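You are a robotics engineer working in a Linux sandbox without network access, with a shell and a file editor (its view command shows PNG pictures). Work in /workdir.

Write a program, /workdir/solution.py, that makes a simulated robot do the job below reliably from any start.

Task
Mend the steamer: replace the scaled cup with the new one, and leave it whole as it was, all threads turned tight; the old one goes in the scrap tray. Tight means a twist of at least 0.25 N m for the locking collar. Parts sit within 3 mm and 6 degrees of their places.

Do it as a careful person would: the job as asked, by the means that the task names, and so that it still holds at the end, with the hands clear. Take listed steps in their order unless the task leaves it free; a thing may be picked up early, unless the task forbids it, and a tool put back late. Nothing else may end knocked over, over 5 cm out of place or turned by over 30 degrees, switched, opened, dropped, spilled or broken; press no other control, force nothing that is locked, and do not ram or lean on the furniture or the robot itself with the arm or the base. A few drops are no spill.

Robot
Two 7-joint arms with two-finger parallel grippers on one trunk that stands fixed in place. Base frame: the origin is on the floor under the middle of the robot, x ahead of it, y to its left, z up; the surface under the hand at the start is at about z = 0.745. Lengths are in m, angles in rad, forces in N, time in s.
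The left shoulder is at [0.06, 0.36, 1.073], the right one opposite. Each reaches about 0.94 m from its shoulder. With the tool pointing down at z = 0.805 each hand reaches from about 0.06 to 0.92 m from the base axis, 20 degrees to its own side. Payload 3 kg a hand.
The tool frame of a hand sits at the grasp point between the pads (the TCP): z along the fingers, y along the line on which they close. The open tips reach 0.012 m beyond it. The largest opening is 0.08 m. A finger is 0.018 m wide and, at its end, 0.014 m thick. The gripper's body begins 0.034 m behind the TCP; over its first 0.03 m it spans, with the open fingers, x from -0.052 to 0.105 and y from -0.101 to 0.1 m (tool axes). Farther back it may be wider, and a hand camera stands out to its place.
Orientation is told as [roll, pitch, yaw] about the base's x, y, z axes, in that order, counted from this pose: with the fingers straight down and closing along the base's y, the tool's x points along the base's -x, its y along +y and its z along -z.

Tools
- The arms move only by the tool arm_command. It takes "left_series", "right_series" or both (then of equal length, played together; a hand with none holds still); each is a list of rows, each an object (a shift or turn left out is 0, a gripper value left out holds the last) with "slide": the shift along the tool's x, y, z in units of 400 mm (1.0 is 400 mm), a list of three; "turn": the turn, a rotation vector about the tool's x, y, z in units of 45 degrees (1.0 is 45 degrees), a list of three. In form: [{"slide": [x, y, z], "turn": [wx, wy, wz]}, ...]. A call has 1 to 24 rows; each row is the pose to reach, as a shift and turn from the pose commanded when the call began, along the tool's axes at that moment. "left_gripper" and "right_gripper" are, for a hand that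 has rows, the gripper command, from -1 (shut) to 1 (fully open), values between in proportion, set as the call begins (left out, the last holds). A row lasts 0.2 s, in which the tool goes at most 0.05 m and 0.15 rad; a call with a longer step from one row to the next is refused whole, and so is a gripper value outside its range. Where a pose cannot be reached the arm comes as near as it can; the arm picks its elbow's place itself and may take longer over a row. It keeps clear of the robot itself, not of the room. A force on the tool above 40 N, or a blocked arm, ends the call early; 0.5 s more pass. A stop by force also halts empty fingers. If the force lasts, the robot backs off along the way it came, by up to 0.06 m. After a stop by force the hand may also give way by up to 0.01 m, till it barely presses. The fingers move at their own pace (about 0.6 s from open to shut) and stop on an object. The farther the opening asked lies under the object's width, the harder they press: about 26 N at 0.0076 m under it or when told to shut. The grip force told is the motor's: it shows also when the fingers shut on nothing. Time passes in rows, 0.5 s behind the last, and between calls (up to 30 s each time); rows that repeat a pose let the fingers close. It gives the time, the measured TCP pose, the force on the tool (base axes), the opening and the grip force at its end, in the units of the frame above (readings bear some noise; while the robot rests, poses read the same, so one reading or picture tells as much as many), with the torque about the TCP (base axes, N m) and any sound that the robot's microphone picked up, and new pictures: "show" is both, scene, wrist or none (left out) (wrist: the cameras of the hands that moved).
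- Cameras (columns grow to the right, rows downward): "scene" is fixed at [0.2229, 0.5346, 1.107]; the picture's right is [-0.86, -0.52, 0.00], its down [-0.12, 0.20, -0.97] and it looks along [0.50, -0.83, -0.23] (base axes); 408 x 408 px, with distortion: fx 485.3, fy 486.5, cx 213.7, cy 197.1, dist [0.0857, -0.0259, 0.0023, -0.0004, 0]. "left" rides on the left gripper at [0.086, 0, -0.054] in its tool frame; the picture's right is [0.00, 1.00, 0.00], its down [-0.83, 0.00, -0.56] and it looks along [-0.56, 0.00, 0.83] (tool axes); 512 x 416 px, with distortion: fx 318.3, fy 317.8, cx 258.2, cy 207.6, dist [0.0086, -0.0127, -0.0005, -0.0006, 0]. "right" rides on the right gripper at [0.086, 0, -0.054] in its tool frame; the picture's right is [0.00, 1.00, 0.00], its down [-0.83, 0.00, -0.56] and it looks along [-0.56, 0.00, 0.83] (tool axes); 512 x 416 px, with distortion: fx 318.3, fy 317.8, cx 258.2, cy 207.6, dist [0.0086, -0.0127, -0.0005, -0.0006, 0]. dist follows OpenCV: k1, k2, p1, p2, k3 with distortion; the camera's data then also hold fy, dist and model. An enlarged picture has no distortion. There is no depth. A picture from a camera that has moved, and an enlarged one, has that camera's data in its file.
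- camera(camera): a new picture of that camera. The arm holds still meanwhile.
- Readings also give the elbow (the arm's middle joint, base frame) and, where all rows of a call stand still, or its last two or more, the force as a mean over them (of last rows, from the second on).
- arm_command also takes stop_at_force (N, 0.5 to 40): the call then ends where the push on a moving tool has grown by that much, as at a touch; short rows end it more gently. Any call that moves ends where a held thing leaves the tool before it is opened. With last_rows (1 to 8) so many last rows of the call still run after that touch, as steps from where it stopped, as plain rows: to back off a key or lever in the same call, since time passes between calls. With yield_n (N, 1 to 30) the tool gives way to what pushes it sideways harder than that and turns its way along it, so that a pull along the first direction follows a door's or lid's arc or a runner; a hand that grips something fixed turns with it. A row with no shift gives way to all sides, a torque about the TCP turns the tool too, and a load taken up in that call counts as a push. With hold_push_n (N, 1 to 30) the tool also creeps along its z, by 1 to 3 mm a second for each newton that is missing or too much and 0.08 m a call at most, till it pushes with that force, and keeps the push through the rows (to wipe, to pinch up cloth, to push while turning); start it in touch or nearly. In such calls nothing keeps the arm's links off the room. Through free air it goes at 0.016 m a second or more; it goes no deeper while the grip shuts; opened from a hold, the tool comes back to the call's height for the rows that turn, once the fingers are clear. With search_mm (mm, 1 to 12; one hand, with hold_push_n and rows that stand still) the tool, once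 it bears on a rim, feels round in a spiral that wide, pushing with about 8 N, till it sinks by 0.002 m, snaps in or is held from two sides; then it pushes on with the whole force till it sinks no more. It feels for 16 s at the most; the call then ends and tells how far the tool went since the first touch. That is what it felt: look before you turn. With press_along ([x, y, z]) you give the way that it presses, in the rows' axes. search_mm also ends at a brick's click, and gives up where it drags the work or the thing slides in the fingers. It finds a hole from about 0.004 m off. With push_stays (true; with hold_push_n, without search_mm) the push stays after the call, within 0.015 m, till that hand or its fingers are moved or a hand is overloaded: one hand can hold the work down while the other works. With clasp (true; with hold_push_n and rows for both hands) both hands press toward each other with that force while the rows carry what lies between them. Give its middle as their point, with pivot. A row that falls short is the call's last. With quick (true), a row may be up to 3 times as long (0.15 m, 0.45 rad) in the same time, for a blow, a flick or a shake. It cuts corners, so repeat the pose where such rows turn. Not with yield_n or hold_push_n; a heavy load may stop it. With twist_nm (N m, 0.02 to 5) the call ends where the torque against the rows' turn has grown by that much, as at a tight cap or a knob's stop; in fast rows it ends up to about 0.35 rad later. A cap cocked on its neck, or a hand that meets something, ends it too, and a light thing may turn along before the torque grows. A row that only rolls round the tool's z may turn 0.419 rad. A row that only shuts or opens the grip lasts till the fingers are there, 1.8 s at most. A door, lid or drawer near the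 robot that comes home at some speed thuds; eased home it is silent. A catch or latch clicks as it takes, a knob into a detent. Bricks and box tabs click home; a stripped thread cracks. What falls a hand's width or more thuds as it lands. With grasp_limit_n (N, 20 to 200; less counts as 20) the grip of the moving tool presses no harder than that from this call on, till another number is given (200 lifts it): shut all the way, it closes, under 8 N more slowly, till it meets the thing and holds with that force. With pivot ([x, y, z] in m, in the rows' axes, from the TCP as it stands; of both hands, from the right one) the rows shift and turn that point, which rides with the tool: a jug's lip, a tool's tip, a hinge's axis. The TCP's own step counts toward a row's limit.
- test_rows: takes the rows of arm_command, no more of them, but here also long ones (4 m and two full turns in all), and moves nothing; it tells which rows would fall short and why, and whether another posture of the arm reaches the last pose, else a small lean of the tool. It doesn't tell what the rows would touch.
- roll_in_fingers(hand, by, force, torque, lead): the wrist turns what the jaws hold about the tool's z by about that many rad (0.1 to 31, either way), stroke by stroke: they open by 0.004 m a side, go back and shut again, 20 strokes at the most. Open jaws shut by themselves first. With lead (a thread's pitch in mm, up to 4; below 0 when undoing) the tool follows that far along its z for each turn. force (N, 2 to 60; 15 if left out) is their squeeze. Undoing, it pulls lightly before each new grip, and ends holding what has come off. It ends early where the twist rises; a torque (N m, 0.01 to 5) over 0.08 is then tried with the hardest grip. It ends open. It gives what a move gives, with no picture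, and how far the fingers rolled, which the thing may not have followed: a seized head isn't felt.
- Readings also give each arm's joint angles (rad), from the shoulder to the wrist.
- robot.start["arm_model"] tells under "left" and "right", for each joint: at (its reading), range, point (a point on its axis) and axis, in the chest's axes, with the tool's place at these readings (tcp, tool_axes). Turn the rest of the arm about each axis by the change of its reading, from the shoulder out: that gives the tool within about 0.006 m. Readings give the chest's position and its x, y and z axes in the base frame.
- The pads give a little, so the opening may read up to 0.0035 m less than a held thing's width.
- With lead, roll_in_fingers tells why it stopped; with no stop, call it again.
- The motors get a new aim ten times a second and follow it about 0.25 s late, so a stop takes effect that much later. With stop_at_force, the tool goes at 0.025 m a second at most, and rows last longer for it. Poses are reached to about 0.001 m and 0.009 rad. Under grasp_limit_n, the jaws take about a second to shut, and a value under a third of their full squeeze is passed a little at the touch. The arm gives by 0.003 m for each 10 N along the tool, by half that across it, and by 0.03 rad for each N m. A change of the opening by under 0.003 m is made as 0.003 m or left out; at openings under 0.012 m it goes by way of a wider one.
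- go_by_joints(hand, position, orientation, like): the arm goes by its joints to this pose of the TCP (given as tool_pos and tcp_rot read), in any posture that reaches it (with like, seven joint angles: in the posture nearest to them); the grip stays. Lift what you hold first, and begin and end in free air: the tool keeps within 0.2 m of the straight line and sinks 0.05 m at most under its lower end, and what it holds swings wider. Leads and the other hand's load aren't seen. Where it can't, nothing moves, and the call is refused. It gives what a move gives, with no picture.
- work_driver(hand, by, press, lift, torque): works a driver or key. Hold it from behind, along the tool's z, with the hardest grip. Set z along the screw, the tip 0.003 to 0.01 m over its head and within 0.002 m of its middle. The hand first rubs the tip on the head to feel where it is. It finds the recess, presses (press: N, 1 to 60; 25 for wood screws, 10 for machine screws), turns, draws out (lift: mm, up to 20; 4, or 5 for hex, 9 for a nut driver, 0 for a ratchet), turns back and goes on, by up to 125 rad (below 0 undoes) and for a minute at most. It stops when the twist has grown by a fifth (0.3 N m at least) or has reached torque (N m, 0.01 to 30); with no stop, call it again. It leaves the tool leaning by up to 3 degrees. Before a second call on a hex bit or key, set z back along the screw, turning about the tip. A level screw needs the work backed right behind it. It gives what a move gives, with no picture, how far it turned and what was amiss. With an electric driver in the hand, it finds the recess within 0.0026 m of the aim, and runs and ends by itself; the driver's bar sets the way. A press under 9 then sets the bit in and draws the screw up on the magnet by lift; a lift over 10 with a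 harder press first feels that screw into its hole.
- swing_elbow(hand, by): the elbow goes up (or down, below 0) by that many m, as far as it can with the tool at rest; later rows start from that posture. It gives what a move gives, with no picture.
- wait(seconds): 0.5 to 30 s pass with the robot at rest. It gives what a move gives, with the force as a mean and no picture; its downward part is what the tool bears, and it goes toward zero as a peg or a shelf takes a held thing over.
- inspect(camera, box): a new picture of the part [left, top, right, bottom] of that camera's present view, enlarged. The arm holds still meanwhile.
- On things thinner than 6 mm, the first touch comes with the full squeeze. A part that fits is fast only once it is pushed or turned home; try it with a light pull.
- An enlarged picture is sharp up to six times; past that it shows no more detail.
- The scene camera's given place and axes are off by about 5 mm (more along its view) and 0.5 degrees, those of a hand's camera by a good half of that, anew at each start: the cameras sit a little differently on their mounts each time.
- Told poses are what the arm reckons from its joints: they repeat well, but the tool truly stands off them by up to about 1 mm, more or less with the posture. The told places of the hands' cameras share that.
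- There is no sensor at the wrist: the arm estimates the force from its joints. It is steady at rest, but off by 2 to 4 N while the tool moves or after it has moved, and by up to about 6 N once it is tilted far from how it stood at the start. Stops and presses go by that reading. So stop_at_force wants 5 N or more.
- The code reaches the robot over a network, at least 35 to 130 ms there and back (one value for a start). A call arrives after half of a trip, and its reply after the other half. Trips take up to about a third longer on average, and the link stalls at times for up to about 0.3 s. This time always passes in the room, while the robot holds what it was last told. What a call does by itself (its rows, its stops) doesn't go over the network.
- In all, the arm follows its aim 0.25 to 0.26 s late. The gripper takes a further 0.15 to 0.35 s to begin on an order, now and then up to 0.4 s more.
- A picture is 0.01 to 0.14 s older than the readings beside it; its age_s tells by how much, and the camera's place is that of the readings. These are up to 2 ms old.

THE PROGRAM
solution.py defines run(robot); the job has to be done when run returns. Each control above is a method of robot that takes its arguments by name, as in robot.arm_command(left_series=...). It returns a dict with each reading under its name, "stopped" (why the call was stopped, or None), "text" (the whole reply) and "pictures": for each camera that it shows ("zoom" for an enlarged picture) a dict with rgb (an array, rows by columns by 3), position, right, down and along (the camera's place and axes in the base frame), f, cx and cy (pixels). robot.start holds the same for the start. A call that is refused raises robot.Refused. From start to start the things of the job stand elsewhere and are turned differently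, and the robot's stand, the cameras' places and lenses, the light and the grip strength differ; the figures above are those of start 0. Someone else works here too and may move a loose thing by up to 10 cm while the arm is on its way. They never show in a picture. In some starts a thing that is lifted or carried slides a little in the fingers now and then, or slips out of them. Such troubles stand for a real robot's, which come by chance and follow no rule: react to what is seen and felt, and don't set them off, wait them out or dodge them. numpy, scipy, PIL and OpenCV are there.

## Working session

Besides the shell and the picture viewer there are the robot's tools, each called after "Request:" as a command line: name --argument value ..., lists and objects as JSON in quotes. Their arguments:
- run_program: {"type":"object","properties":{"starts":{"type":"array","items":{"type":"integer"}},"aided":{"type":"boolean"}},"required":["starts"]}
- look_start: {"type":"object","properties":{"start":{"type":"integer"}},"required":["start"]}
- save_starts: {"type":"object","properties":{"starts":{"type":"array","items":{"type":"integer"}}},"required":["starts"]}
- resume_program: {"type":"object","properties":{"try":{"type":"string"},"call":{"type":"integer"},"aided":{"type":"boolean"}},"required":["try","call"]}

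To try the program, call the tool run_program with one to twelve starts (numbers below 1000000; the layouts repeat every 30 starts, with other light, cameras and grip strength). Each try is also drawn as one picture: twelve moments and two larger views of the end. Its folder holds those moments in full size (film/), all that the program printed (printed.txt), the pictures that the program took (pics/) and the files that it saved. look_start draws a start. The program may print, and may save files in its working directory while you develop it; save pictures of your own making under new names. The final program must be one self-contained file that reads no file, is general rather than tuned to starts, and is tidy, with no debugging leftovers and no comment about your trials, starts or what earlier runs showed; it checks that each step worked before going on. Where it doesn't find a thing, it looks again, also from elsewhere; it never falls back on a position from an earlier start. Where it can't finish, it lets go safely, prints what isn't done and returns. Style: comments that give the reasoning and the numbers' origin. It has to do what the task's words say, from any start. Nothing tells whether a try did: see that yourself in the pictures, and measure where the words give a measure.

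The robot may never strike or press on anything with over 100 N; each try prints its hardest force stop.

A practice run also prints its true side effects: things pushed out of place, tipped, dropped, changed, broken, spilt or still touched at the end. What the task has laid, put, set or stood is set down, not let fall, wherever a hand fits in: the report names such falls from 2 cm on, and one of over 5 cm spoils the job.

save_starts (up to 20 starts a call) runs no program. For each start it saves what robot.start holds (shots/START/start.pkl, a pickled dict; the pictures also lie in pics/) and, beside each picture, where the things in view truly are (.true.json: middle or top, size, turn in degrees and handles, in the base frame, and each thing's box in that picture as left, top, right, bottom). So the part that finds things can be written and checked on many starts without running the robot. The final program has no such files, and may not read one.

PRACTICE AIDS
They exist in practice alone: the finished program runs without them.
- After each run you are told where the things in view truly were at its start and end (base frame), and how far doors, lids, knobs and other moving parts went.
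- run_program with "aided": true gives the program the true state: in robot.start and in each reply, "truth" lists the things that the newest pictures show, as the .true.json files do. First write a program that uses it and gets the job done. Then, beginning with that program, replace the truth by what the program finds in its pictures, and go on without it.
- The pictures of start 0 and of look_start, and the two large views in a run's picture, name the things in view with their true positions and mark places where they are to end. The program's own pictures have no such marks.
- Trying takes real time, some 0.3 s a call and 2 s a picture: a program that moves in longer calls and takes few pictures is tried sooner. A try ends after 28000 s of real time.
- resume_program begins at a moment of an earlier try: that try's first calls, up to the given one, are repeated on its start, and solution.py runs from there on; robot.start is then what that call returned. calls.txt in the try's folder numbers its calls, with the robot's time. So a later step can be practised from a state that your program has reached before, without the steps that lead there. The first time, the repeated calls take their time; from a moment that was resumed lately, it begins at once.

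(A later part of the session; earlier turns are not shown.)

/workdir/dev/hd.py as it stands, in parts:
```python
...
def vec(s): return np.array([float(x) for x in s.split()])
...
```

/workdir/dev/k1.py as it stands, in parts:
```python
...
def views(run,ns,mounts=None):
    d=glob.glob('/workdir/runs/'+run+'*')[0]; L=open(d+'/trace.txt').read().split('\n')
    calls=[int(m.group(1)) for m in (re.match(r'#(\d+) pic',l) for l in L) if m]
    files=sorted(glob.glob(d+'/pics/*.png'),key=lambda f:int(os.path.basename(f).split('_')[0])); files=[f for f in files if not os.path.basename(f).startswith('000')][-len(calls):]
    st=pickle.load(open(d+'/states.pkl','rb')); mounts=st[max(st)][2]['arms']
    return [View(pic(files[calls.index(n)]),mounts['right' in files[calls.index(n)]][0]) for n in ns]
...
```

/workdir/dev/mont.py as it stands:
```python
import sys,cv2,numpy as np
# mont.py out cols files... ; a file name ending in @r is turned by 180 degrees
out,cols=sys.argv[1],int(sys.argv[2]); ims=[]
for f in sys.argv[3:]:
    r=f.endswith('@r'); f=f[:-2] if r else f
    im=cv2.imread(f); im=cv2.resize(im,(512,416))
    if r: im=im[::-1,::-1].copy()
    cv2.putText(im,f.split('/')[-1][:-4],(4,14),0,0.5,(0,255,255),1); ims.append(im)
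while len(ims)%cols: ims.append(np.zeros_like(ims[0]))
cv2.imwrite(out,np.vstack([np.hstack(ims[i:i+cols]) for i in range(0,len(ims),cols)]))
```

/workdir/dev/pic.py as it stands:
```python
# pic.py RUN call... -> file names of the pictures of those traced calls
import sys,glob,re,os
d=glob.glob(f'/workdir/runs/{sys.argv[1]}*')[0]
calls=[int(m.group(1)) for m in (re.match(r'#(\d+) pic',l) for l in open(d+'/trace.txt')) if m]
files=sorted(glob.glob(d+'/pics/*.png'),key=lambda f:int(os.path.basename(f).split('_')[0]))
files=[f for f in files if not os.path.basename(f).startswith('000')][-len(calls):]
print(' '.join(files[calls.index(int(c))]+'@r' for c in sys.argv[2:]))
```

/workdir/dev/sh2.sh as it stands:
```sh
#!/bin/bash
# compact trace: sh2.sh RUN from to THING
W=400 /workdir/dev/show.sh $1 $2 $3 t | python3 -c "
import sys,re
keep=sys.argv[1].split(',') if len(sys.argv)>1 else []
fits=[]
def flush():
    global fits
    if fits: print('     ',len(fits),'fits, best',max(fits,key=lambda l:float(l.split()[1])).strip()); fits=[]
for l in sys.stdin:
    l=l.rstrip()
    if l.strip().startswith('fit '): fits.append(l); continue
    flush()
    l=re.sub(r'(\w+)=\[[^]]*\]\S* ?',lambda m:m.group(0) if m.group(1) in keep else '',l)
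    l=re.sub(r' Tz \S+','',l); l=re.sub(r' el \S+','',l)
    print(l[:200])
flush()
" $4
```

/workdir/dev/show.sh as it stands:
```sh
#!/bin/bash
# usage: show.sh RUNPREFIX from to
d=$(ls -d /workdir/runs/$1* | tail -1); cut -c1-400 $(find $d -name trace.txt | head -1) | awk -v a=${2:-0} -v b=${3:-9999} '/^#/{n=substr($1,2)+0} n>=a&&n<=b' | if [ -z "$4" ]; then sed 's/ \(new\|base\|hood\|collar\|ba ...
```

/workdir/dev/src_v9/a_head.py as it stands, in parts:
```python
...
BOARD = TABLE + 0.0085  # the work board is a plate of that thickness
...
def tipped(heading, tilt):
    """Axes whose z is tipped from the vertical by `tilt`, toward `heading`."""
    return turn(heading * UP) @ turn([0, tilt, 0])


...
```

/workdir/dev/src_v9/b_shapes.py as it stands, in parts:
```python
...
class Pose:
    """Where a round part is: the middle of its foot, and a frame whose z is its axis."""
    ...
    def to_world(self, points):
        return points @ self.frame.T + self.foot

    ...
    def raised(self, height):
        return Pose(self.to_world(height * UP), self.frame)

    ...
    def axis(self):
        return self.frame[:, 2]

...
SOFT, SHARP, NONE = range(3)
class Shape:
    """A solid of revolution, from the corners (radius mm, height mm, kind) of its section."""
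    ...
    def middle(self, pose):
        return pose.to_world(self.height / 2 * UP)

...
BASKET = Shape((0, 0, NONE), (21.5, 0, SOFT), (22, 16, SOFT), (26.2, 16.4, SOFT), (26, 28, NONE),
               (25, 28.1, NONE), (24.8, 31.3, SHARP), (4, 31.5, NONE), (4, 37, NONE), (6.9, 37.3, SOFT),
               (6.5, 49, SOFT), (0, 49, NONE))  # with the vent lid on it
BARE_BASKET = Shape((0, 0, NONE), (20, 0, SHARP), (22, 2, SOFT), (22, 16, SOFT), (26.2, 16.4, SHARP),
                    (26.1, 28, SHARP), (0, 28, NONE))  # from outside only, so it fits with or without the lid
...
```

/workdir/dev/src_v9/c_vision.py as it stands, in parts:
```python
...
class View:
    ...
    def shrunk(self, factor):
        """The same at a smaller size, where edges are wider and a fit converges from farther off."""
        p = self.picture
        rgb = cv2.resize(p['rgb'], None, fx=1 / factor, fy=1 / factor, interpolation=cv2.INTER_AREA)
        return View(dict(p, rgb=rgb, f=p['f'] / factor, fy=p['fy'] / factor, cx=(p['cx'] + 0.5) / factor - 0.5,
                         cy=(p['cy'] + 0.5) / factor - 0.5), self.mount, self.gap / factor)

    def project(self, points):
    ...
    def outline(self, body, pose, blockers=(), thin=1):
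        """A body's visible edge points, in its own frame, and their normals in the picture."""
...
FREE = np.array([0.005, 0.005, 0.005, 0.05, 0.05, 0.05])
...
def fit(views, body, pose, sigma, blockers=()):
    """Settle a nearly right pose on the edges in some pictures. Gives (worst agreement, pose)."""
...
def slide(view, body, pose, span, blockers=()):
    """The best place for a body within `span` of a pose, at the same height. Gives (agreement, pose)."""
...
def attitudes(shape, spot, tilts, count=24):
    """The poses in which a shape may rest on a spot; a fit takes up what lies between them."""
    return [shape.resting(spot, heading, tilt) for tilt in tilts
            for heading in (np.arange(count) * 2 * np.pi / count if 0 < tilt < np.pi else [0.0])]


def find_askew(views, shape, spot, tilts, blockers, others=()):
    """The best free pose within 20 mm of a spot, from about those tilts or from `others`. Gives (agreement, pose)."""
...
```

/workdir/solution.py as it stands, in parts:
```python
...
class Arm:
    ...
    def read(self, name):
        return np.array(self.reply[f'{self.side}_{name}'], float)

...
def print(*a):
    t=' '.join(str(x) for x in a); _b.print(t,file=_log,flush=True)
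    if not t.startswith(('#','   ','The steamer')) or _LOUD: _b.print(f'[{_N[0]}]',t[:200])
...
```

View /workdir/runs/061_start189/film.png

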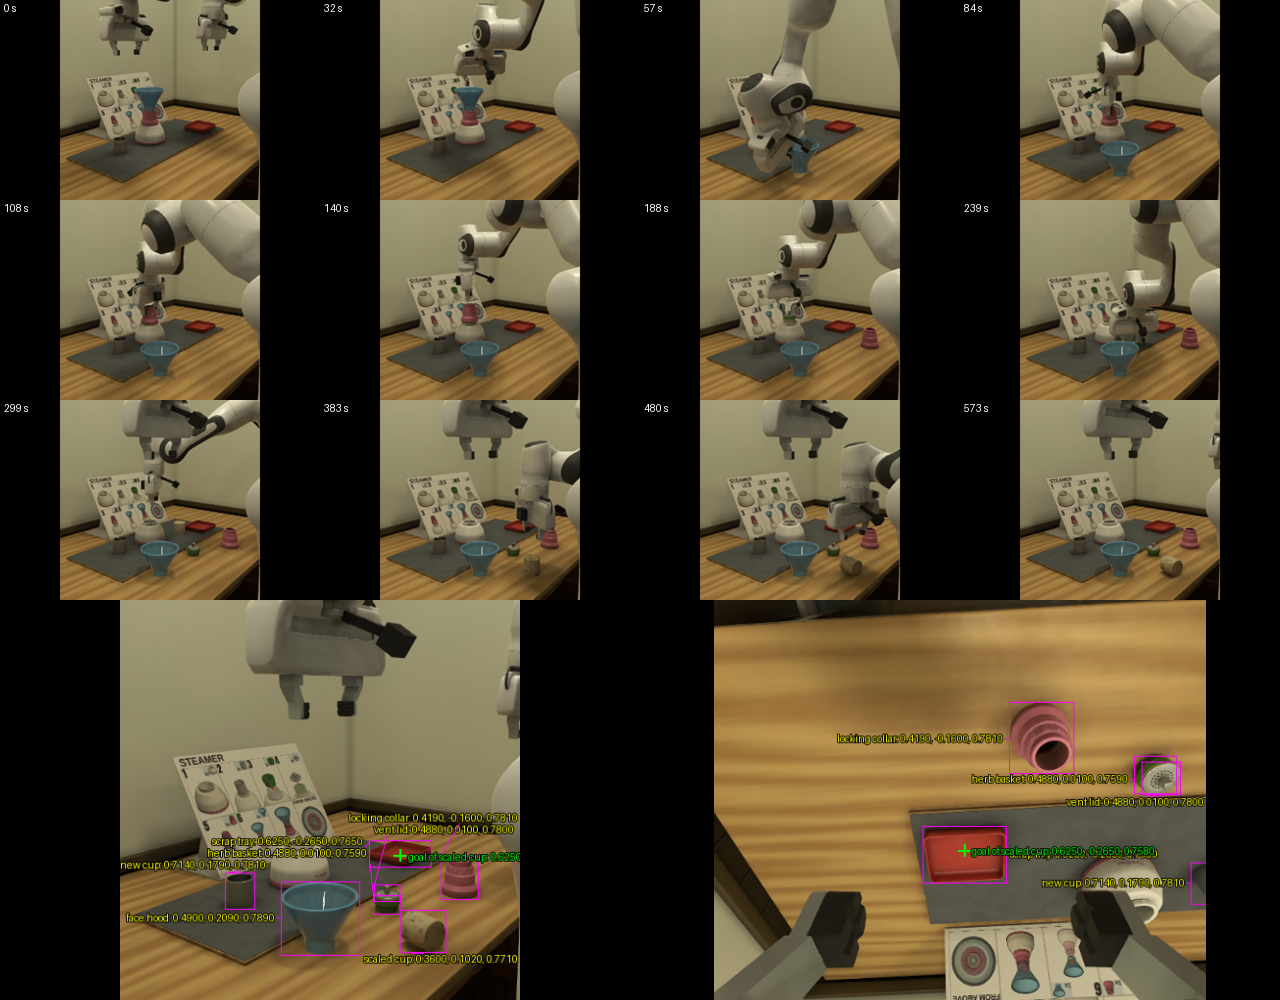

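```bash
cd /workdir && for r in 198 197 185; do echo == $r; cat runs/061_start$r/printed.txt | cut -c1-200; done; dev/sh2.sh 061_start198 28 75 hood | grep -v "^#[0-9]* test" | cut -c1-190 | head -70
```

```text
== 198
[32] ! drop face hood [0.061 0.104 0.017]
[33] take off the face hood: the face hood slipped out of the fingers
[42] ! second face hood 0.79 0.0 0.79 0.0
[42] ! fallen face hood [0.77  0.12  0.797] [0. 1.]
[117] ! drop herb basket [-0.13   0.     0.017]
[118] take off the herb basket: the herb basket slipped out of the fingers
[127] ! second herb basket 0.0 None 0.1 1.96
[135] ! second herb basket 0.82 0.0 0.83 0.12
[135] ! fallen herb basket [0.555 0.01  0.768] [0. 5.]
[139] ! whole 0.78 0.01 [np.True_, np.True_]
[334] put on the face hood: the face hood slipped out of the fingers
[343] ! second face hood 0.0 None 0.14 1.24
[355] ! second face hood 0.88 1.17 0.89 1.17
[355] ! fallen face hood [0.945 0.292 0.785] [67. -1.]
[375] put on the face hood: there is no room for the left hand
[388] ! second face hood 0.89 1.17 0.9 1.16
[388] ! fallen face hood [0.945 0.292 0.785] [67. -1.]
[408] put on the face hood: there is no room for the left hand
[421] ! second face hood 0.89 1.17 0.89 1.17
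[421] ! fallen face hood [0.945 0.292 0.785] [67. -1.]
[441] put on the face hood: there is no room for the left hand
[454] ! second face hood 0.88 1.17 0.88 1.16
[454] ! fallen face hood [0.945 0.292 0.786] [67. -2.]
[474] put on the face hood: there is no room for the left hand
[487] ! second face hood 0.89 1.17 0.89 1.17
[487] ! fallen face hood [0.945 0.292 0.786] [67. -1.]
[507] put on the face hood: there is no room for the left hand
[512] Not done: put on the face hood; press the hood home; check the work
== 197
[94] ! drop herb basket [0.001 0.    0.11 ]
[95] take off the herb basket: the herb basket slipped out of the fingers
[104] ! perched herb basket 0.76 [0.763 0.011 0.839] 2.8
[111] ! second herb basket 0.0 None 0.34 1.05
[119] ! second herb basket 0.33 3.14 0.89 0.01
[119] ! fallen herb basket [ 0.604 -0.066  0.767] [  1. -60.]
[123] ! whole 0.59 0.14 [np.False_, np.False_]
[129] ! perched vent lid 0.53 [0.763 0.011 0.861] 3.0
[136] ! second vent lid 0.0 None 0.31 1.21
[146] ! second vent lid -0.04 2.37 0.35 1.06
[152] ! second vent lid 0.0 None 0.38 1.12
[162] ! second vent lid 0.55 2.37 0.17 0.41
[162] ! fallen vent lid [ 0.656 -0.     0.768] [136. 110.]
[184] ! second vent lid 0.56 2.37 0.16 2.62
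[184] ! fallen vent lid [ 0.656 -0.     0.768] [136. 110.]
[184] take off the vent lid: there is no room for the left hand
[195] ! second vent lid 0.6 2.37 0.17 2.6
[195] ! fallen vent lid [ 0.656 -0.     0.768] [136. 110.]
[195] take off the vent lid: there is no room for the left hand
[206] ! second vent lid 0.54 2.37 0.16 0.4
[206] ! fallen vent lid [ 0.656 -0.     0.768] [136. 110.]
[206] take off the vent lid: there is no room for the left hand
[215] ! second vent lid 0.0 None 0.18 0.39
[224] ! second vent lid 0.0 None 0.17 2.07
[230] ! second vent lid 0.0 None 0.37 1.12
[238] ! second vent lid 0.0 None 0.17 0.22
[246] ! second vent lid -0.01 2.37 0.29 2.01
[255] ! second vent lid 0.0 None 0.21 1.91
[261] ! second vent lid 0.0 None 0.81 1.06
[261] ! fallen vent lid [0.719 0.031 0.757] [ 61. -26.]
[261] take off the vent lid: there is no room for the left hand
[278] take off the vent lid: the steamer is not to be found as it should be
[298] take off the vent lid: the steamer is not to be found as it should be
[304] Not done: take off the vent lid; scrap the scaled cup; put on the new cup; put on the herb basket; put on the vent lid; put on the locking collar; tighten the collar; put on the face hood; press
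== 185
[96] ! drop herb basket [-0.163  0.014  0.015]
[97] take off the herb basket: the herb basket slipped out of the fingers
[106] ! second herb basket 0.0 None 0.44 2.72
[115] ! second herb basket 0.0 None 0.38 1.39
[121] ! second herb basket 0.0 None 0.47 0.11
[129] ! second herb basket 0.0 None 0.41 1.4
[135] ! second herb basket 0.0 None 0.44 2.72
[143] ! second herb basket 0.0 None 0.43 2.7
[149] ! second herb basket 0.0 None 0.35 1.37
[160] ! second herb basket 0.0 None 0.43 0.13
[169] ! second herb basket 0.0 None 0.34 1.34
[169] take off the herb basket: the herb basket is not to be found
[181] ! second herb basket 0.0 None 0.46 0.1
[194] ! second herb basket 0.0 None 0.33 1.38
[203] ! second herb basket 0.0 None 0.45 0.16
[215] ! second herb basket 0.0 None 0.33 1.37
[224] ! second herb basket 0.0 None 0.43 2.69
[237] ! second herb basket 0.34 0.0 0.45 0.13
[246] ! second herb basket 0.0 None 0.34 1.32
[257] ! second herb basket 0.0 None 0.24 1.34
[263] ! second herb basket 0.0 None 0.45 2.74
[263] take off the herb basket: the herb basket is not to be found
[272] ! second herb basket 0.0 None 0.46 2.72
[285] ! second herb basket 0.0 None 0.38 1.41
[294] ! second herb basket 0.0 None 0.46 0.15
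[306] ! second herb basket 0.0 None 0.19 1.29
[315] ! second herb basket 0.0 None 0.1 0.42
[327] ! second herb basket 0.0 None 0.45 0.13
[336] ! second herb basket 0.0 None 0.32 1.31
[348] ! second herb basket 0.0 None 0.2 1.25
[354] ! second herb basket 0.0 None 0.44 0.19
[354] take off the herb basket: the herb basket is not to be found
[363] ! second herb basket 0.0 None 0.46 2.74
[373] ! second herb basket 0.0 None 0.19 1.3
[379] ! second herb basket 0.0 None 0.46 0.15
[389] ! second herb basket 0.0 None 0.32 1.4
[395] ! second herb basket 0.0 None 0.47 2.74
[406] ! second herb basket 0.0 None 0.45 2.78
[415] ! second herb basket 0.0 None 0.33 1.33
[427] ! second herb basket 0.0 None 0.43 0.18
[436] ! second herb basket 0.0 None 0.37 1.32
[436] take off the herb basket: the herb basket is not to be found
[448] ! second herb basket 0.0 None 0.43 0.11
[461] ! second herb basket 0.0 None 0.32 1.36
[470] ! second herb basket 0.0 None 0.45 0.16
[483] ! second herb basket 0.0 None 0.32 1.38
[492] ! second herb basket 0.0 None 0.09 1.29
[504] ! second herb basket 0.0 None 0.43 0.14
[513] ! second herb basket 0.0 None 0.35 1.32
[523] ! second herb basket 0.0 None 0.36 1.34
[529] ! second herb basket 0.0 None 0.45 2.72
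[529] take off the herb basket: the herb basket is not to be found
[534] Not done: take off the herb basket; scrap the scaled cup; put on the new cup; put on the herb basket; put on the locking collar; tighten the collar; put on the face hood; press the hood home; ch
#28 47.1 l _move2<go<lift_off [0.7154 0.0637 0.9843] [-0.52 0.00 -0.12] F [-0 -2 -1] w 0.0036 q[0.0 0.6 0.4 1.6 0.4 0.9 -0.0] heard: pop
#29 pic left lift_off<fetch<take_off hood=[0.709 0.010 0.959]1y-92 
       find_held 0.69 [0.7086 0.0103 0.9124] tilt 1.0  shift [0.1 0.3 0.7]
      1 fits, best fit 0.87 [0.7093 0.0099 0.7525]
#30 49.4 l _move2<go<travel [0.7686 0.1683 0.9795] [-0.53 0.02 0.05] F [1 -2 -2] w 0.0036 q[-0.1 0.6 0.3 1.5 0.4 1.0 -0.0]
#31 51.4 l _move2<go<travel [0.7690 0.1680 0.8410] [-0.52 0.01 0.04] F [2 -2 -1] w 0.0036 q[-0.0 0.9 0.3 1.5 0.4 0.8 -0.1]
! drop face hood [0.061 0.104 0.017]
#33 52.7 l _move2<go<travel [0.7686 0.1678 0.8704] [-0.52 0.02 0.04] F [1 -2 -2] w 0.0298 q[-0.1 0.8 0.3 1.5 0.4 0.8 -0.1]
take off the face hood: the face hood slipped out of the fingers
#34 54.3 l back_off<attempt<run [0.7688 0.1678 0.8709] [-0.52 0.01 0.04] F [1 -2 -1] w 0.0298 q[-0.1 0.8 0.3 1.5 0.4 0.8 -0.1]
#35 55.0 l set_fingers<back_off<attempt [0.7688 0.1678 0.8709] [-0.52 0.01 0.04] F [1 -2 -1] w 0.0298 q[-0.1 0.8 0.3 1.5 0.4 0.8 -0.1]
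#36 56.6 l _move2<back_off<attempt [0.7680 0.1879 0.9052] [-0.52 0.01 0.04] F [-0 -2 -2] w 0.0298 q[-0.1 0.7 0.3 1.5 0.4 0.9 -0.1]
#37 58.6 l _move2<go<travel [0.7500 0.1206 0.9358] [-0.00 -0.00 -0.33] F [-1 -0 -0] w 0.0298 q[0.3 0.7 0.1 1.4 -0.1 1.1 0.0]
#38 pic left look_at<close_look<see_part hood=[0.770 0.120 0.798]y-82 
      54 fits, best fit 0.91 [0.7698 0.1198 0.7524]
#39 63.3 l _move2<go<travel [0.7711 0.1300 0.9130] [-0.00 0.01 -1.63] F [-1 0 0] w 0.0298 q[0.1 0.8 0.3 1.3 -0.3 1.1 -1.2]
#40 pic left look_at<both_sides<second_look hood=[0.770 0.120 0.798]y-82 
#41 68.4 l _move2<go<travel [0.7639 0.1110 0.9146] [-0.01 0.00 0.97] F [-1 -1 -1] w 0.0298 q[0.4 0.8 -0.1 1.3 0.1 1.1 1.3]
#42 pic left look_at<both_sides<second_look hood=[0.770 0.120 0.798]y-82 
      100 fits, best fit 0.82 [0.7697 0.1193 0.7530]
! second face hood 0.79 0.0 0.79 0.0
! fallen face hood [0.77  0.12  0.797] [0. 1.]
#44 76.0 l _move2<go<travel [0.7657 0.1965 0.8738] [-0.52 -0.00 0.04] F [1 -1 -2] w 0.0298 q[-0.1 0.8 0.3 1.5 0.4 0.8 -0.1]
#45 76.9 l _move2<go<travel [0.7665 0.1959 0.8638] [-0.52 0.00 0.04] F [1 -1 -0] w 0.0298 q[-0.1 0.8 0.3 1.5 0.4 0.8 -0.1]
#46 77.7 l set_fingers<approach<grasp [0.7665 0.1957 0.8640] [-0.52 0.00 0.04] F [1 -1 -0] w 0.0298 q[-0.1 0.8 0.3 1.5 0.4 0.8 -0.1]
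#47 pic left approach<grasp<fetch hood=[0.770 0.120 0.798]y-82 
      1 fits, best fit 0.71 [0.7694 0.1195 0.7527]
#48 80.6 l _move2<approach<grasp [0.7674 0.1725 0.8240] [-0.52 0.00 0.04] F [1 -2 -0] w 0.0298 q[-0.1 0.9 0.3 1.5 0.4 0.7 -0.1]
#49 81.8 l set_fingers<shut_on<grasp [0.7676 0.1724 0.8243] [-0.52 0.00 0.04] F [2 -2 0] w 0.0034 q[-0.1 0.9 0.3 1.5 0.4 0.7 -0.1]
#50 83.5 l _move2<go<fetch [0.7670 0.1727 0.8438] [-0.52 0.00 0.04] F [0 -1 -2] w 0.0034 q[-0.1 0.8 0.3 1.5 0.4 0.8 -0.1]
#52 84.8 l _move2<go<travel [0.7671 0.1729 0.8714] [-0.52 0.00 0.04] F [2 -2 -4] w 0.0034 q[-0.1 0.8 0.3 1.5 0.4 0.8 -0.1]
#53 87.6 l _move2<go<travel [0.8730 0.3854 0.8702] [-0.53 0.01 0.54] F [0 -2 -1] w 0.0034 q[-0.2 1.0 0.2 1.1 0.5 0.9 0.1]
#54 88.7 l _move2<go<travel [0.8728 0.3850 0.8419] [-0.52 0.00 0.55] F [1 -0 0] w 0.0034 q[-0.2 1.1 0.2 1.1 0.5 0.8 0.1]
#55 pic left set_down<carry_away<take_off hood=[0.900 0.339 0.816]1y-55 
       find_held 0.72 [0.8998 0.3397 0.7704] tilt 1.3  shift [0.5 -0.1 -0.1]
#56 90.4 l _move2<go<set_down [0.8743 0.3870 0.8280] [-0.53 0.02 0.55] F [0 -1 -1] w 0.0034 q[-0.2 1.1 0.2 1.0 0.5 0.9 0.1]
#57 92.2 l _move2<lower<set_down [0.8744 0.3875 0.8144] [-0.53 0.02 0.55] F [-0 -0 3] w 0.0034 q[-0.2 1.1 0.2 1.0 0.5 0.8 0.1]
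#58 93.4 l set_fingers<let_go<set_down [0.8746 0.3874 0.8113] [-0.53 0.02 0.55] F [1 -1 -1] w 0.0302 q[-0.2 1.2 0.2 1.0 0.5 0.8 0.1]
#59 94.9 l _move2<go<let_go [0.8621 0.4077 0.8514] [-0.53 0.02 0.55] F [2 -2 -2] w 0.0302 q[-0.2 1.0 0.2 1.1 0.5 0.9 0.1]
#60 95.9 l _move2<go<travel [0.8628 0.4075 0.8715] [-0.53 0.02 0.55] F [1 -1 -2] w 0.0302 q[-0.2 1.0 0.2 1.1 0.5 0.9 0.1]
#61 98.7 l _move2<go<travel [0.6899 0.0200 0.9625] [-0.00 0.00 -0.50] F [-0 -1 2] w 0.0302 q[0.4 0.6 0.2 1.4 -0.1 1.1 0.1]
#62 pic left look_at<close_look<see_steamer hood=[0.902 0.341 0.789]y-55 
      4 fits, best fit 0.88 [0.7097 0.0105 0.7531]
#63 104.3 l _move2<go<travel [0.7102 0.0109 0.9282] [-0.01 -0.00 3.10] F [0 -1 0] w 0.0302 q[0.1 0.8 0.6 1.3 -0.5 1.1 -2.5]
#64 105.8 l set_fingers<approach<grip_collar [0.7102 0.0109 0.9283] [-0.01 0.00 3.10] F [0 -1 0] w 0.0754 q[0.1 0.8 0.6 1.3 -0.5 1.1 -2.5]
#65 pic left approach<grip_collar<unscrew hood=[0.902 0.341 0.789]y-55 
      1 fits, best fit 0.86 [0.7091 0.0101 0.7526]
#66 108.5 l _move2<approach<grip_collar [0.7091 0.0098 0.8871] [0.00 -0.00 3.11] F [2 -2 1] w 0.0754 q[0.1 0.9 0.6 1.3 -0.5 1.1 -2.4]
#67 110.4 l set_fingers<shut_on<grip_collar [0.7090 0.0102 0.8870] [0.00 -0.00 3.10] F [1 -3 2] w 0.0528 q[0.1 0.9 0.6 1.3 -0.5 1.1 -2.4]
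#68 112.2 l press<unscrew<fetch [0.7094 0.0101 0.8868] [0.00 0.01 3.11] F [-7 2 24] w 0.0528 q[0.1 0.9 0.6 1.3 -0.5 1.1 -2.4]
#69 115.2 l roll<unscrew<fetch [0.7099 0.0100 0.8870] [-0.00 0.01 -2.58] F [-8 2 22] w 0.0528 q[0.2 0.9 0.5 1.3 -0.4 1.0 -1.9]
#70 116.9 l press<unscrew<fetch [0.7099 0.0100 0.8870] [-0.00 0.01 -2.58] F [-3 -1 11] w 0.0528 q[0.2 0.9 0.5 1.3 -0.4 1.0 -1.9]
#71 120.9 l roll<unscrew<fetch [0.7104 0.0104 0.8887] [-0.00 -0.00 0.63] F [-1 -1 10] w 0.0528 q[0.6 0.8 -0.1 1.4 0.1 1.0 1.1]
#72 122.7 l press<grip_collar<unscrew [0.7103 0.0105 0.8887] [-0.00 -0.00 0.63] F [3 -3 1] w 0.0528 q[0.6 0.8 -0.1 1.4 0.1 1.0 1.1]
#73 123.8 l set_fingers<grip_collar<unscrew [0.7089 0.0108 0.8871] [-0.01 0.00 0.63] F [-0 -3 1] w 0.0746 q[0.6 0.8 -0.1 1.4 0.1 1.0 1.1]
#74 126.4 l roll<grip_collar<unscrew [0.7084 0.0108 0.8873] [0.01 -0.00 -2.99] F [-1 -2 -2] w 0.0746 q[0.1 0.9 0.5 1.3 -0.5 1.0 -2.3]
#75 127.6 l _move2<go<grip_collar [0.7110 0.0101 0.8894] [-0.00 0.00 3.11] F [0 -2 -1] w 0.0746 q[0.1 0.9 0.6 1.3 -0.5 1.1 -2.4]
```

```bash
cd /workdir && python3 - <<'E'
import glob,re,os
n=0;k=0
for d in sorted(glob.glob('runs/0[2-6]*')):
    f=d+'/printed.txt'
    if not os.path.exists(f): continue
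    L=open(f).read().split('\n'); calls=sum(1 for _ in open(d+'/calls.txt'))
    sol=open(d+'/solution.py').read()
    if '_RESUME=(' in sol: continue
    if calls>200: n+=1
    for i,l in enumerate(L):
        if 'slipped' in l and not (i and '! drop' in L[i-1]):
            nxt=[x for x in L[i+1:i+12] if 'fallen' in x][:1]
            print(d[5:],l[:60],'|',nxt[0][:70] if nxt else '', '| FAIL' if 'Not done' in ' '.join(L) else ''); k+=1
print(n,k)
E
```

```text
028_start15     raise Mishap(f'the {part.name} slipped out of the finger |  
028_start15 <run_path>.Mishap: the new cup slipped out of the fingers |  
029_start15 [113] MISHAP the scaled cup slipped out of the fingers |  | FAIL
029_start2 [113] MISHAP the scaled cup slipped out of the fingers |  | FAIL
031_start15 [114] MISHAP the scaled cup slipped out of the fingers |  | FAIL
031_start2 [113] MISHAP the scaled cup slipped out of the fingers |  
034_start10 [121] MISHAP the scaled cup slipped out of the fingers |  
034_start10 [135] MISHAP the scaled cup slipped out of the fingers |  
034_start7 [117] MISHAP the scaled cup slipped out of the fingers |  
057_start142 [163] put on the herb basket: the herb basket slipped out of |  | FAIL
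059_start156 [73] take off the locking collar: the locking collar slipped | [143] ! fallen scaled cup [ 0.767 -0.028  0.781] [ 0. -0.] 
059_start156 [134] scrap the scaled cup: the scaled cup slipped out of th | [143] ! fallen scaled cup [ 0.767 -0.028  0.781] [ 0. -0.] 
059_start160 [158] put on the herb basket: the herb basket slipped out of | [173] ! fallen herb basket [0.523 0.028 0.767] [180.  -0.] | FAIL
061_start189 [73] take off the locking collar: the locking collar slipped | [82] ! fallen locking collar [0.714 0.008 0.878] [  7. -42.] | FAIL
061_start198 [334] put on the face hood: the face hood slipped out of the | [355] ! fallen face hood [0.945 0.292 0.785] [67. -1.] | FAIL
64 15
```

```bash
cd /workdir && dev/sh2.sh 061_start185 92 108 basket,lid | cut -c1-200 | grep -E "pic|drop|slip"; dev/sh2.sh 061_start197 160 186 basket,lid | grep pic | cut -c1-200; python3 dev/mont.py dev/m.png 2 $(python3 dev/pic.py 061_start185 104 106) $(python3 dev/pic.py 061_start197 160 162)
```

```text
#92 pic right lift_off<fetch<take_off basket=[0.710 -0.039 0.879]1y-89 lid=[0.710 -0.038 0.900]1y-90 
! drop herb basket [-0.163  0.014  0.015]
take off the herb basket: the herb basket slipped out of the fingers
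#102 pic right look_at<close_look<see_part basket=[0.486 -0.029 0.773]130y-97 lid=[0.464 -0.024 0.759]135y-99 
#104 pic right look_at<both_sides<second_look basket=[0.486 -0.029 0.773]130y-97 lid=[0.464 -0.024 0.759]135y-99 
#106 pic right look_at<both_sides<second_look basket=[0.486 -0.029 0.773]130y-97 lid=[0.464 -0.024 0.759]135y-99 
#108 pic right overviews<guesses<see_part basket=[0.486 -0.029 0.773]130y-97 lid=[0.464 -0.024 0.759]135y-99 
#160 pic left look_at<both_sides<second_look basket=[0.604 -0.068 0.768]y47 lid=[0.656 -0.002 0.769]136y-140 
#162 pic left look_at<both_sides<second_look basket=[0.604 -0.068 0.768]y47 lid=[0.656 -0.002 0.769]136y-140 
#166 pic left approach<grasp<fetch basket=[0.604 -0.068 0.768]y47 lid=[0.656 -0.002 0.769]136y-140 
#172 pic left set_down<carry_away<take_off basket=[0.501 0.020 0.785]y82 lid=[0.656 -0.002 0.769]136y-140 
#178 pic left look_at<close_look<see_part basket=[0.499 0.018 0.759]y82 lid=[0.656 -0.002 0.769]136y-140 
#180 pic left look_at<close_look<second_look basket=[0.499 0.018 0.759]y82 lid=[0.656 -0.002 0.769]136y-140 
#182 pic left look_at<both_sides<second_look basket=[0.499 0.018 0.759]y82 lid=[0.656 -0.002 0.769]136y-140 
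#184 pic left look_at<both_sides<second_look basket=[0.499 0.018 0.759]y82 lid=[0.656 -0.002 0.769]136y-140 
```

View /workdir/dev/m.png

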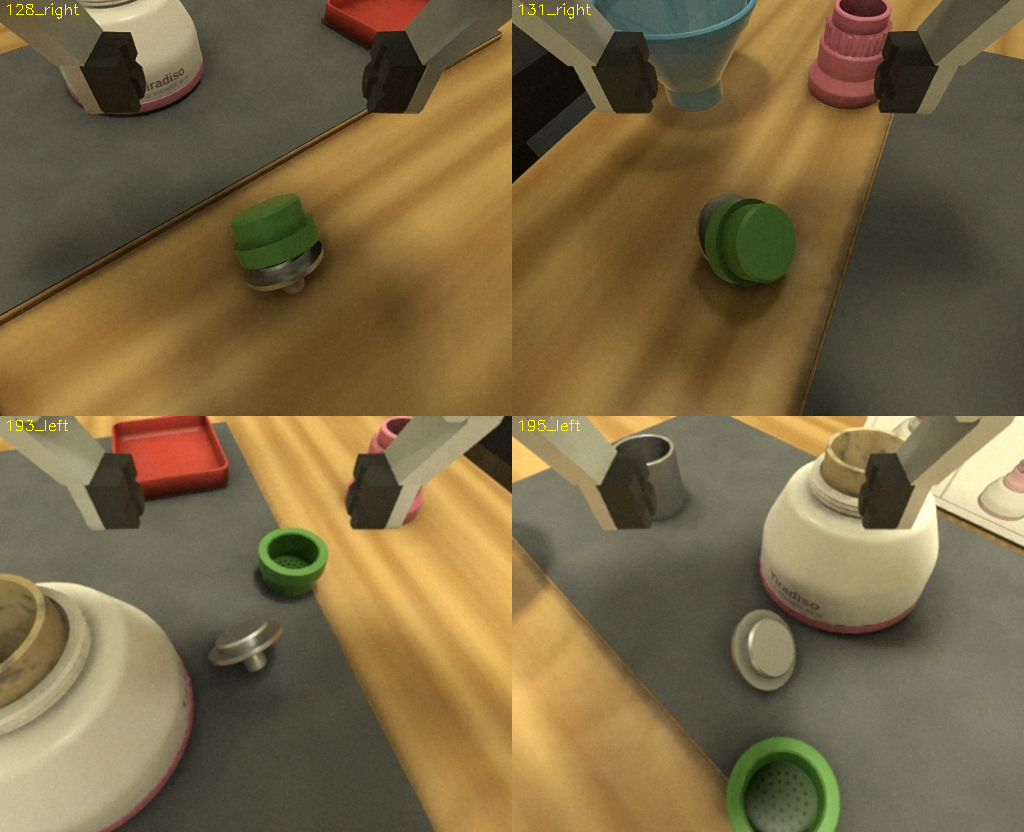

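```bash
cd /workdir && cat dev/k1.py | head -30; cat dev/hd.py | head -30; grep -n calibrate runs/061_start185/trace.txt | grep -v "^.*#" | head
```

```text
exec(open('/workdir/dev/hd.py').read())
import time
def views(run,ns,mounts=None):
    d=glob.glob('/workdir/runs/'+run+'*')[0]; L=open(d+'/trace.txt').read().split('\n')
    calls=[int(m.group(1)) for m in (re.match(r'#(\d+) pic',l) for l in L) if m]
    files=sorted(glob.glob(d+'/pics/*.png'),key=lambda f:int(os.path.basename(f).split('_')[0])); files=[f for f in files if not os.path.basename(f).startswith('000')][-len(calls):]
    st=pickle.load(open(d+'/states.pkl','rb')); mounts=st[max(st)][2]['arms']
    return [View(pic(files[calls.index(n)]),mounts['right' in files[calls.index(n)]][0]) for n in ns]
if __name__=='__main__':
  vs=views('059_start160',[165,167]); co=[v.shrunk(3) for v in vs]; spot=np.array([.523,.028,BOARD-0.004])
  for name,sh,tilts in (('lid',BASKET,(0,.2,.45)),('bare',BARE_BASKET,(0,.2,.45,1.1,1.29,1.95,2.8,np.pi))):
    body=[(sh,0.)]; R=[]; t=time.time()
    for tl in tilts:
        for h in (np.arange(12)*np.pi/6 if 0<tl<3 else [0]):
            p=slide(co[0],body,sh.resting(spot,h,tl),.02)[1]; s,p=fit(vs,body,fit(co,body,p,FREE)[1],FREE)
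            R.append((s,sum(len(v.outline(body,p)[0]) for v in vs),np.degrees(p.tilt),sh.middle(p)))
    print(name,time.time()-t)
    for r in sorted(R,key=lambda r:-r[0])[:14:2]: print('  %.2f %d %.0f'%r[:3],r[3].round(3))
# data set of pictures with the hood in the hand
import sys,glob,re,os,json,pickle,numpy as np,cv2
exec(''.join(open(f).read() for f in sorted(glob.glob('/workdir/src/[a-e]_*.py'))))
def vec(s): return np.array([float(x) for x in s.split()])
def pic(f):
    p=json.load(open(f[:-4]+'.json')); p={k:(np.array(v) if isinstance(v,list) else v) for k,v in p.items()}
    p['rgb']=cv2.imread(f)[:,:,::-1].copy(); return p
def cases(pat,thing='hood',half=0.0447):
    out=[]
    for d in sorted(sum((glob.glob('/workdir/runs/'+p) for p in pat.split()),[])):
        L=open(d+'/trace.txt').read().split('\n')
        calls=[int(m.group(1)) for m in (re.match(r'#(\d+) pic',l) for l in L) if m]
        files=sorted(glob.glob(d+'/pics/*.png'),key=lambda f:int(os.path.basename(f).split('_')[0]))
        files=[f for f in files if not os.path.basename(f).startswith('000')][-len(calls):]
        st=pickle.load(open(d+'/states.pkl','rb')); mounts=st[max(st)][2]['arms']
        for a,b in zip(L,L[1:]):
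            if a.startswith('#') and ' pic ' in a and 'find_held' in b:
                m=re.search(thing+r'=\[([^]]*)\](\d*)y(\S+)',a); e=re.search(r'find_held (\S+) \[([^]]*)\] tilt (\S+) +shift \[([^]]*)\]',b)
                if m and np.linalg.norm(vec(m[1])-[0,0,half]-vec(e[2]))<0.016:
                    n=int(a.split()[0][1:]); side=a.split()[2]; p=pic(files[calls.index(n)])
                    told=np.array([p['right'],p['down'],p['along']]); C=np.array([[0,1,0],[-0.83,0,-0.56],[-0.56,0,0.83]]); C=C/np.linalg.norm(C,axis=1)[:,None]
                    R=Rotation.from_matrix(told.T@C).as_matrix(); tool=Pose(p['position']-R@CAMERA,R)
                    out.append(dict(run=os.path.basename(d),n=n,side=side,what=a.split()[3].split('<')[0],pic=p,mount=mounts[side=='right'][0],tool=tool,true=vec(m[1]),tilt=float(m[2] or 0),
                                    est=vec(e[2]),prior=vec(e[2])-R@vec(e[4])/1e3,score=float(e[1])))
    return out
def draw(v,body,pose,k=2):
    im=cv2.resize(v.picture['rgb'][:,:,::-1],None,fx=k,fy=k,interpolation=cv2.INTER_CUBIC); im=cv2.convertScaleAbs(im,alpha=1.4)
    pts,n=v.outline(body,pose); px=v.project(pose.to_world(pts)); t,w=v.match(pose.to_world(pts),n,1.5)
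    for p,q,ww in zip(px,t,w):
        cv2.circle(im,tuple(np.round(((p+.5)*k-.5)*16).astype(int)),18,(0,255,0) if np.linalg.norm(p-q)<0.7 and ww>0.3 else (0,0,255),-1,16,4)
29:       calibrate 0.79 [-1.5 0.8 0.9 -4.1 -12.8 6.3] [0.7098 -0.0391 0.7543]
```

```bash
cd /workdir && cat > dev/k3.py <<'E'
exec(open('/workdir/dev/k1.py').read().split("if __name__")[0])
vs=views('061_start185',[104,106]); co=[v.shrunk(3) for v in vs]
c=np.array([.486,-.029,.773]); l=np.array([.464,-.024,.759]); h=np.arctan2(*(l-c)[1::-1])
ims=[]
for sh in (BARE_BASKET,BASKET):
    F=tipped(h,np.radians(130)); p=Pose(c-0.014*F[:,2],F); body=[(sh,0.)]
    s,p=fit(co,body,p,FREE); s,p=fit(vs,body,p,FREE); print(round(s,2),np.degrees([p.tilt,p.heading]).round(),p.raised(.014).foot.round(3),[round(fit([v],body,p,FREE)[0],2) for v in vs])
    for v in vs:
        im=cv2.resize(v.picture['rgb'][:,:,::-1],None,fx=4,fy=4,interpolation=cv2.INTER_CUBIC); im=cv2.convertScaleAbs(im,alpha=1.4)
        pts,n=v.outline(body,p); px=v.project(p.to_world(pts))
        for q in px: cv2.circle(im,tuple(np.round((q+.5)*4-.5).astype(int)),2,(0,0,255),-1)
        m=(v.project(c)*4).astype(int); ims.append(im[m[1]-240:m[1]+240,m[0]-240:m[0]+240])
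cv2.imwrite('/workdir/dev/m.png',np.vstack([np.hstack(ims[:2]),np.hstack(ims[2:])]))
for t in ((.2,.45,1.2,1.95,2.8),(2.3,)):
  for sh in (BARE_BASKET,BASKET):
    s,p=find_askew(vs,sh,np.r_[c[:2],BOARD-.004],t,[]); print(t,round(s,2),np.degrees([p.tilt,p.heading]).round())
E
OMP_NUM_THREADS=1 python3 dev/k3.py
```

```text
0.67 [129. 172.] [ 0.487 -0.029  0.774] [np.float64(0.68), np.float64(0.76)]
0.48 [133. 171.] [ 0.486 -0.029  0.773] [np.float64(0.49), np.float64(0.84)]
(0.2, 0.45, 1.2, 1.95, 2.8) 0.44 [ 156. -179.]
(0.2, 0.45, 1.2, 1.95, 2.8) 0.41 [127.  57.]
(2.3,) 0.67 [129. 173.]
(2.3,) 0.49 [134. 174.]
```

View /workdir/dev/m.png

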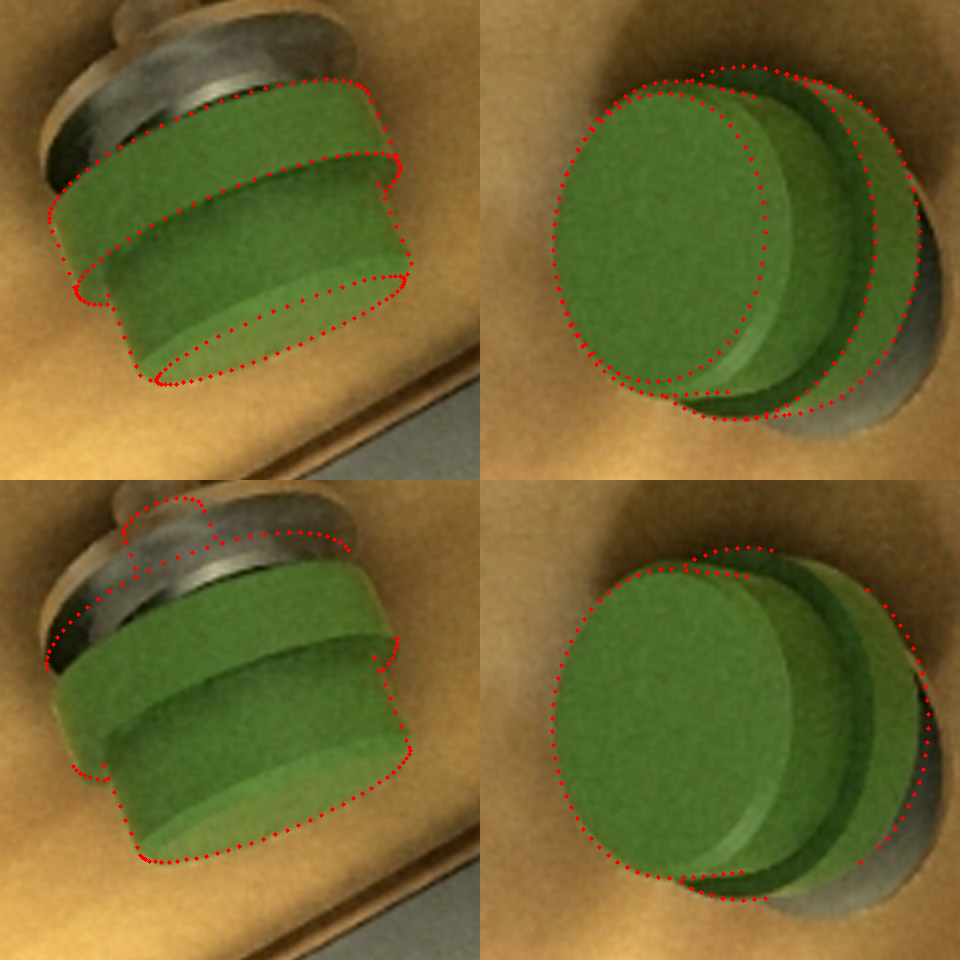

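```bash
cd /workdir && cat > dev/k4.py <<'E'
# bare basket model variants on all pairs of both_sides views with the basket in them
exec(open('/workdir/dev/k1.py').read().split("if __name__")[0])
V={'old':BARE_BASKET,
 'a':Shape((0,0,NONE),(20,0,SOFT),(22,2,SHARP),(22,16,SOFT),(26.2,16.4,SHARP),(26.1,28,SHARP),(0,28,NONE)),
 'b':Shape((0,0,NONE),(20,0,SOFT),(22,2,SOFT),(22,16,SOFT),(26.2,16.4,SHARP),(26.1,28,SHARP),(0,28,NONE)),
 'c':Shape((0,0,NONE),(20.5,0,SOFT),(21.8,1.5,SHARP),(21.8,16,SOFT),(26.2,16.2,SHARP),(26.1,28,SHARP),(0,28,NONE))}
seen=set()
for d in sorted(glob.glob('/workdir/runs/0[4-6]*')):
    if not os.path.exists(d+'/trace.txt') or not os.path.exists(d+'/states.pkl'): continue
    L=open(d+'/trace.txt').read().split('\n')
    P=[(int(l.split()[0][1:]),re.search(r'basket=\[([^]]*)\](\d*)y',l)) for l in L if ' pic ' in l and 'both_sides' in l]
    for (a,m),(b,m2) in zip(P,P[1:]):
        if m and m2 and b-a<=3 and m[0]==m2[0] and float(m[2] or 0)>20 and m[0] not in seen:
            try: vs=views(os.path.basename(d),[a,b])
            except Exception as e: continue
            c=vec(m[1])
            if max(np.linalg.norm(v.project(c)-[256,208]) for v in vs)>110: continue
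            seen.add(m[0]); out=[]
            for k,sh in V.items():
                s,p=find_askew(vs,sh,np.r_[c[:2],BOARD-.004],(.2,.45,1.2,1.95,2.35,2.8),[]); out.append('%s %.2f %3.0f %.0fmm'%(k,s,np.degrees(p.tilt),1e3*np.linalg.norm(sh.middle(p)-c)))
            print(os.path.basename(d),a,m[2],' | '.join(out),flush=True)
E
OMP_NUM_THREADS=1 timeout 550 python3 dev/k4.py
```

```text
061_start185 104 130 old 0.47 150 3mm | a 0.48 150 3mm | b 0.77 129 1mm | c 0.49 151 3mm
```

```bash
cd /workdir && python3 - <<'E'
s=open('dev/k4.py').read()
s=s.replace("float(m[2] or 0)>20 and ","").replace("0[4-6]*","0[5-6]*")
s=s.replace("seen=set()","""seen=set()
def find_askew2(views, shape, spot, tilts, blockers, others=()):
    body, coarse = [(shape, 0.0)], [view.shrunk(3) for view in views]
    starts = [slide(coarse[0], body, start, 0.02, blockers)[1] for start in attitudes(shape, spot, tilts, 12)]
    hits = [(0, start) for start in starts + list(others)]
    for keep, sized in (99, coarse), (99, coarse), (24, coarse), (12, [view.shrunk(2) for view in views]), (8, views), (3, views):
        hits = [fit(sized, body, pose, FREE, blockers) for _, pose in sorted(hits, key=lambda hit: -hit[0])[:keep]]
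    score, pose = max(hits, key=lambda hit: hit[0])
    return score, Pose(pose.foot, tipped(np.arctan2(*pose.axis[1::-1]), pose.tilt))
V.pop('c')""")
s=s.replace("for k,sh in V.items():\n                s,p=find_askew(","for f,(k,sh) in [(f,kv) for f in (find_askew,find_askew2) for kv in V.items()]:\n                s,p=f(")
open('dev/k4.py','w').write(s)
E
OMP_NUM_THREADS=1 timeout 570 python3 dev/k4.py
```

```text
060_start160 4 15 old 0.68  10 2mm | a 0.68  10 2mm | b 0.69   9 3mm | old 0.69  10 2mm | a 0.69  10 2mm | b 0.69  10 2mm
061_start185 104 130 old 0.47 150 3mm | a 0.48 150 3mm | b 0.77 129 1mm | old 0.67 129 1mm | a 0.48 150 3mm | b 0.77 129 1mm
061_start187 108  old 0.76   6 1mm | a 0.76   6 1mm | b 0.76   6 1mm | old 0.76   6 1mm | a 0.76   6 1mm | b 0.76   6 1mm
061_start189 119  old 0.81   5 1mm | a 0.81   5 1mm | b 0.81   5 1mm | old 0.80   5 1mm | a 0.80   5 1mm | b 0.80   5 1mm
061_start191 83  old 0.13 107 70mm | a 0.17 135 69mm | b 0.19 108 69mm | old 0.14 107 70mm | a 0.22 127 57mm | b 0.19 127 56mm
061_start193 314  old 0.74   7 2mm | a 0.74   7 2mm | b 0.74   7 2mm | old 0.74   7 2mm | a 0.74   7 2mm | b 0.74   7 2mm
061_start193 357  old 0.16  31 67mm | a 0.17 108 65mm | b 0.17 126 56mm | old 0.14  33 60mm | a 0.21 131 57mm | b 0.19 126 55mm
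061_start197 117  old 0.89   1 2mm | a 0.89   1 2mm | b 0.89   1 2mm | old 0.89   1 2mm | a 0.89   1 2mm | b 0.89   1 2mm
061_start198 125  old 0.78   5 1mm | a 0.78   5 1mm | b 0.78   5 1mm | old 0.78   5 1mm | a 0.78   5 1mm | b 0.78   5 1mm
```

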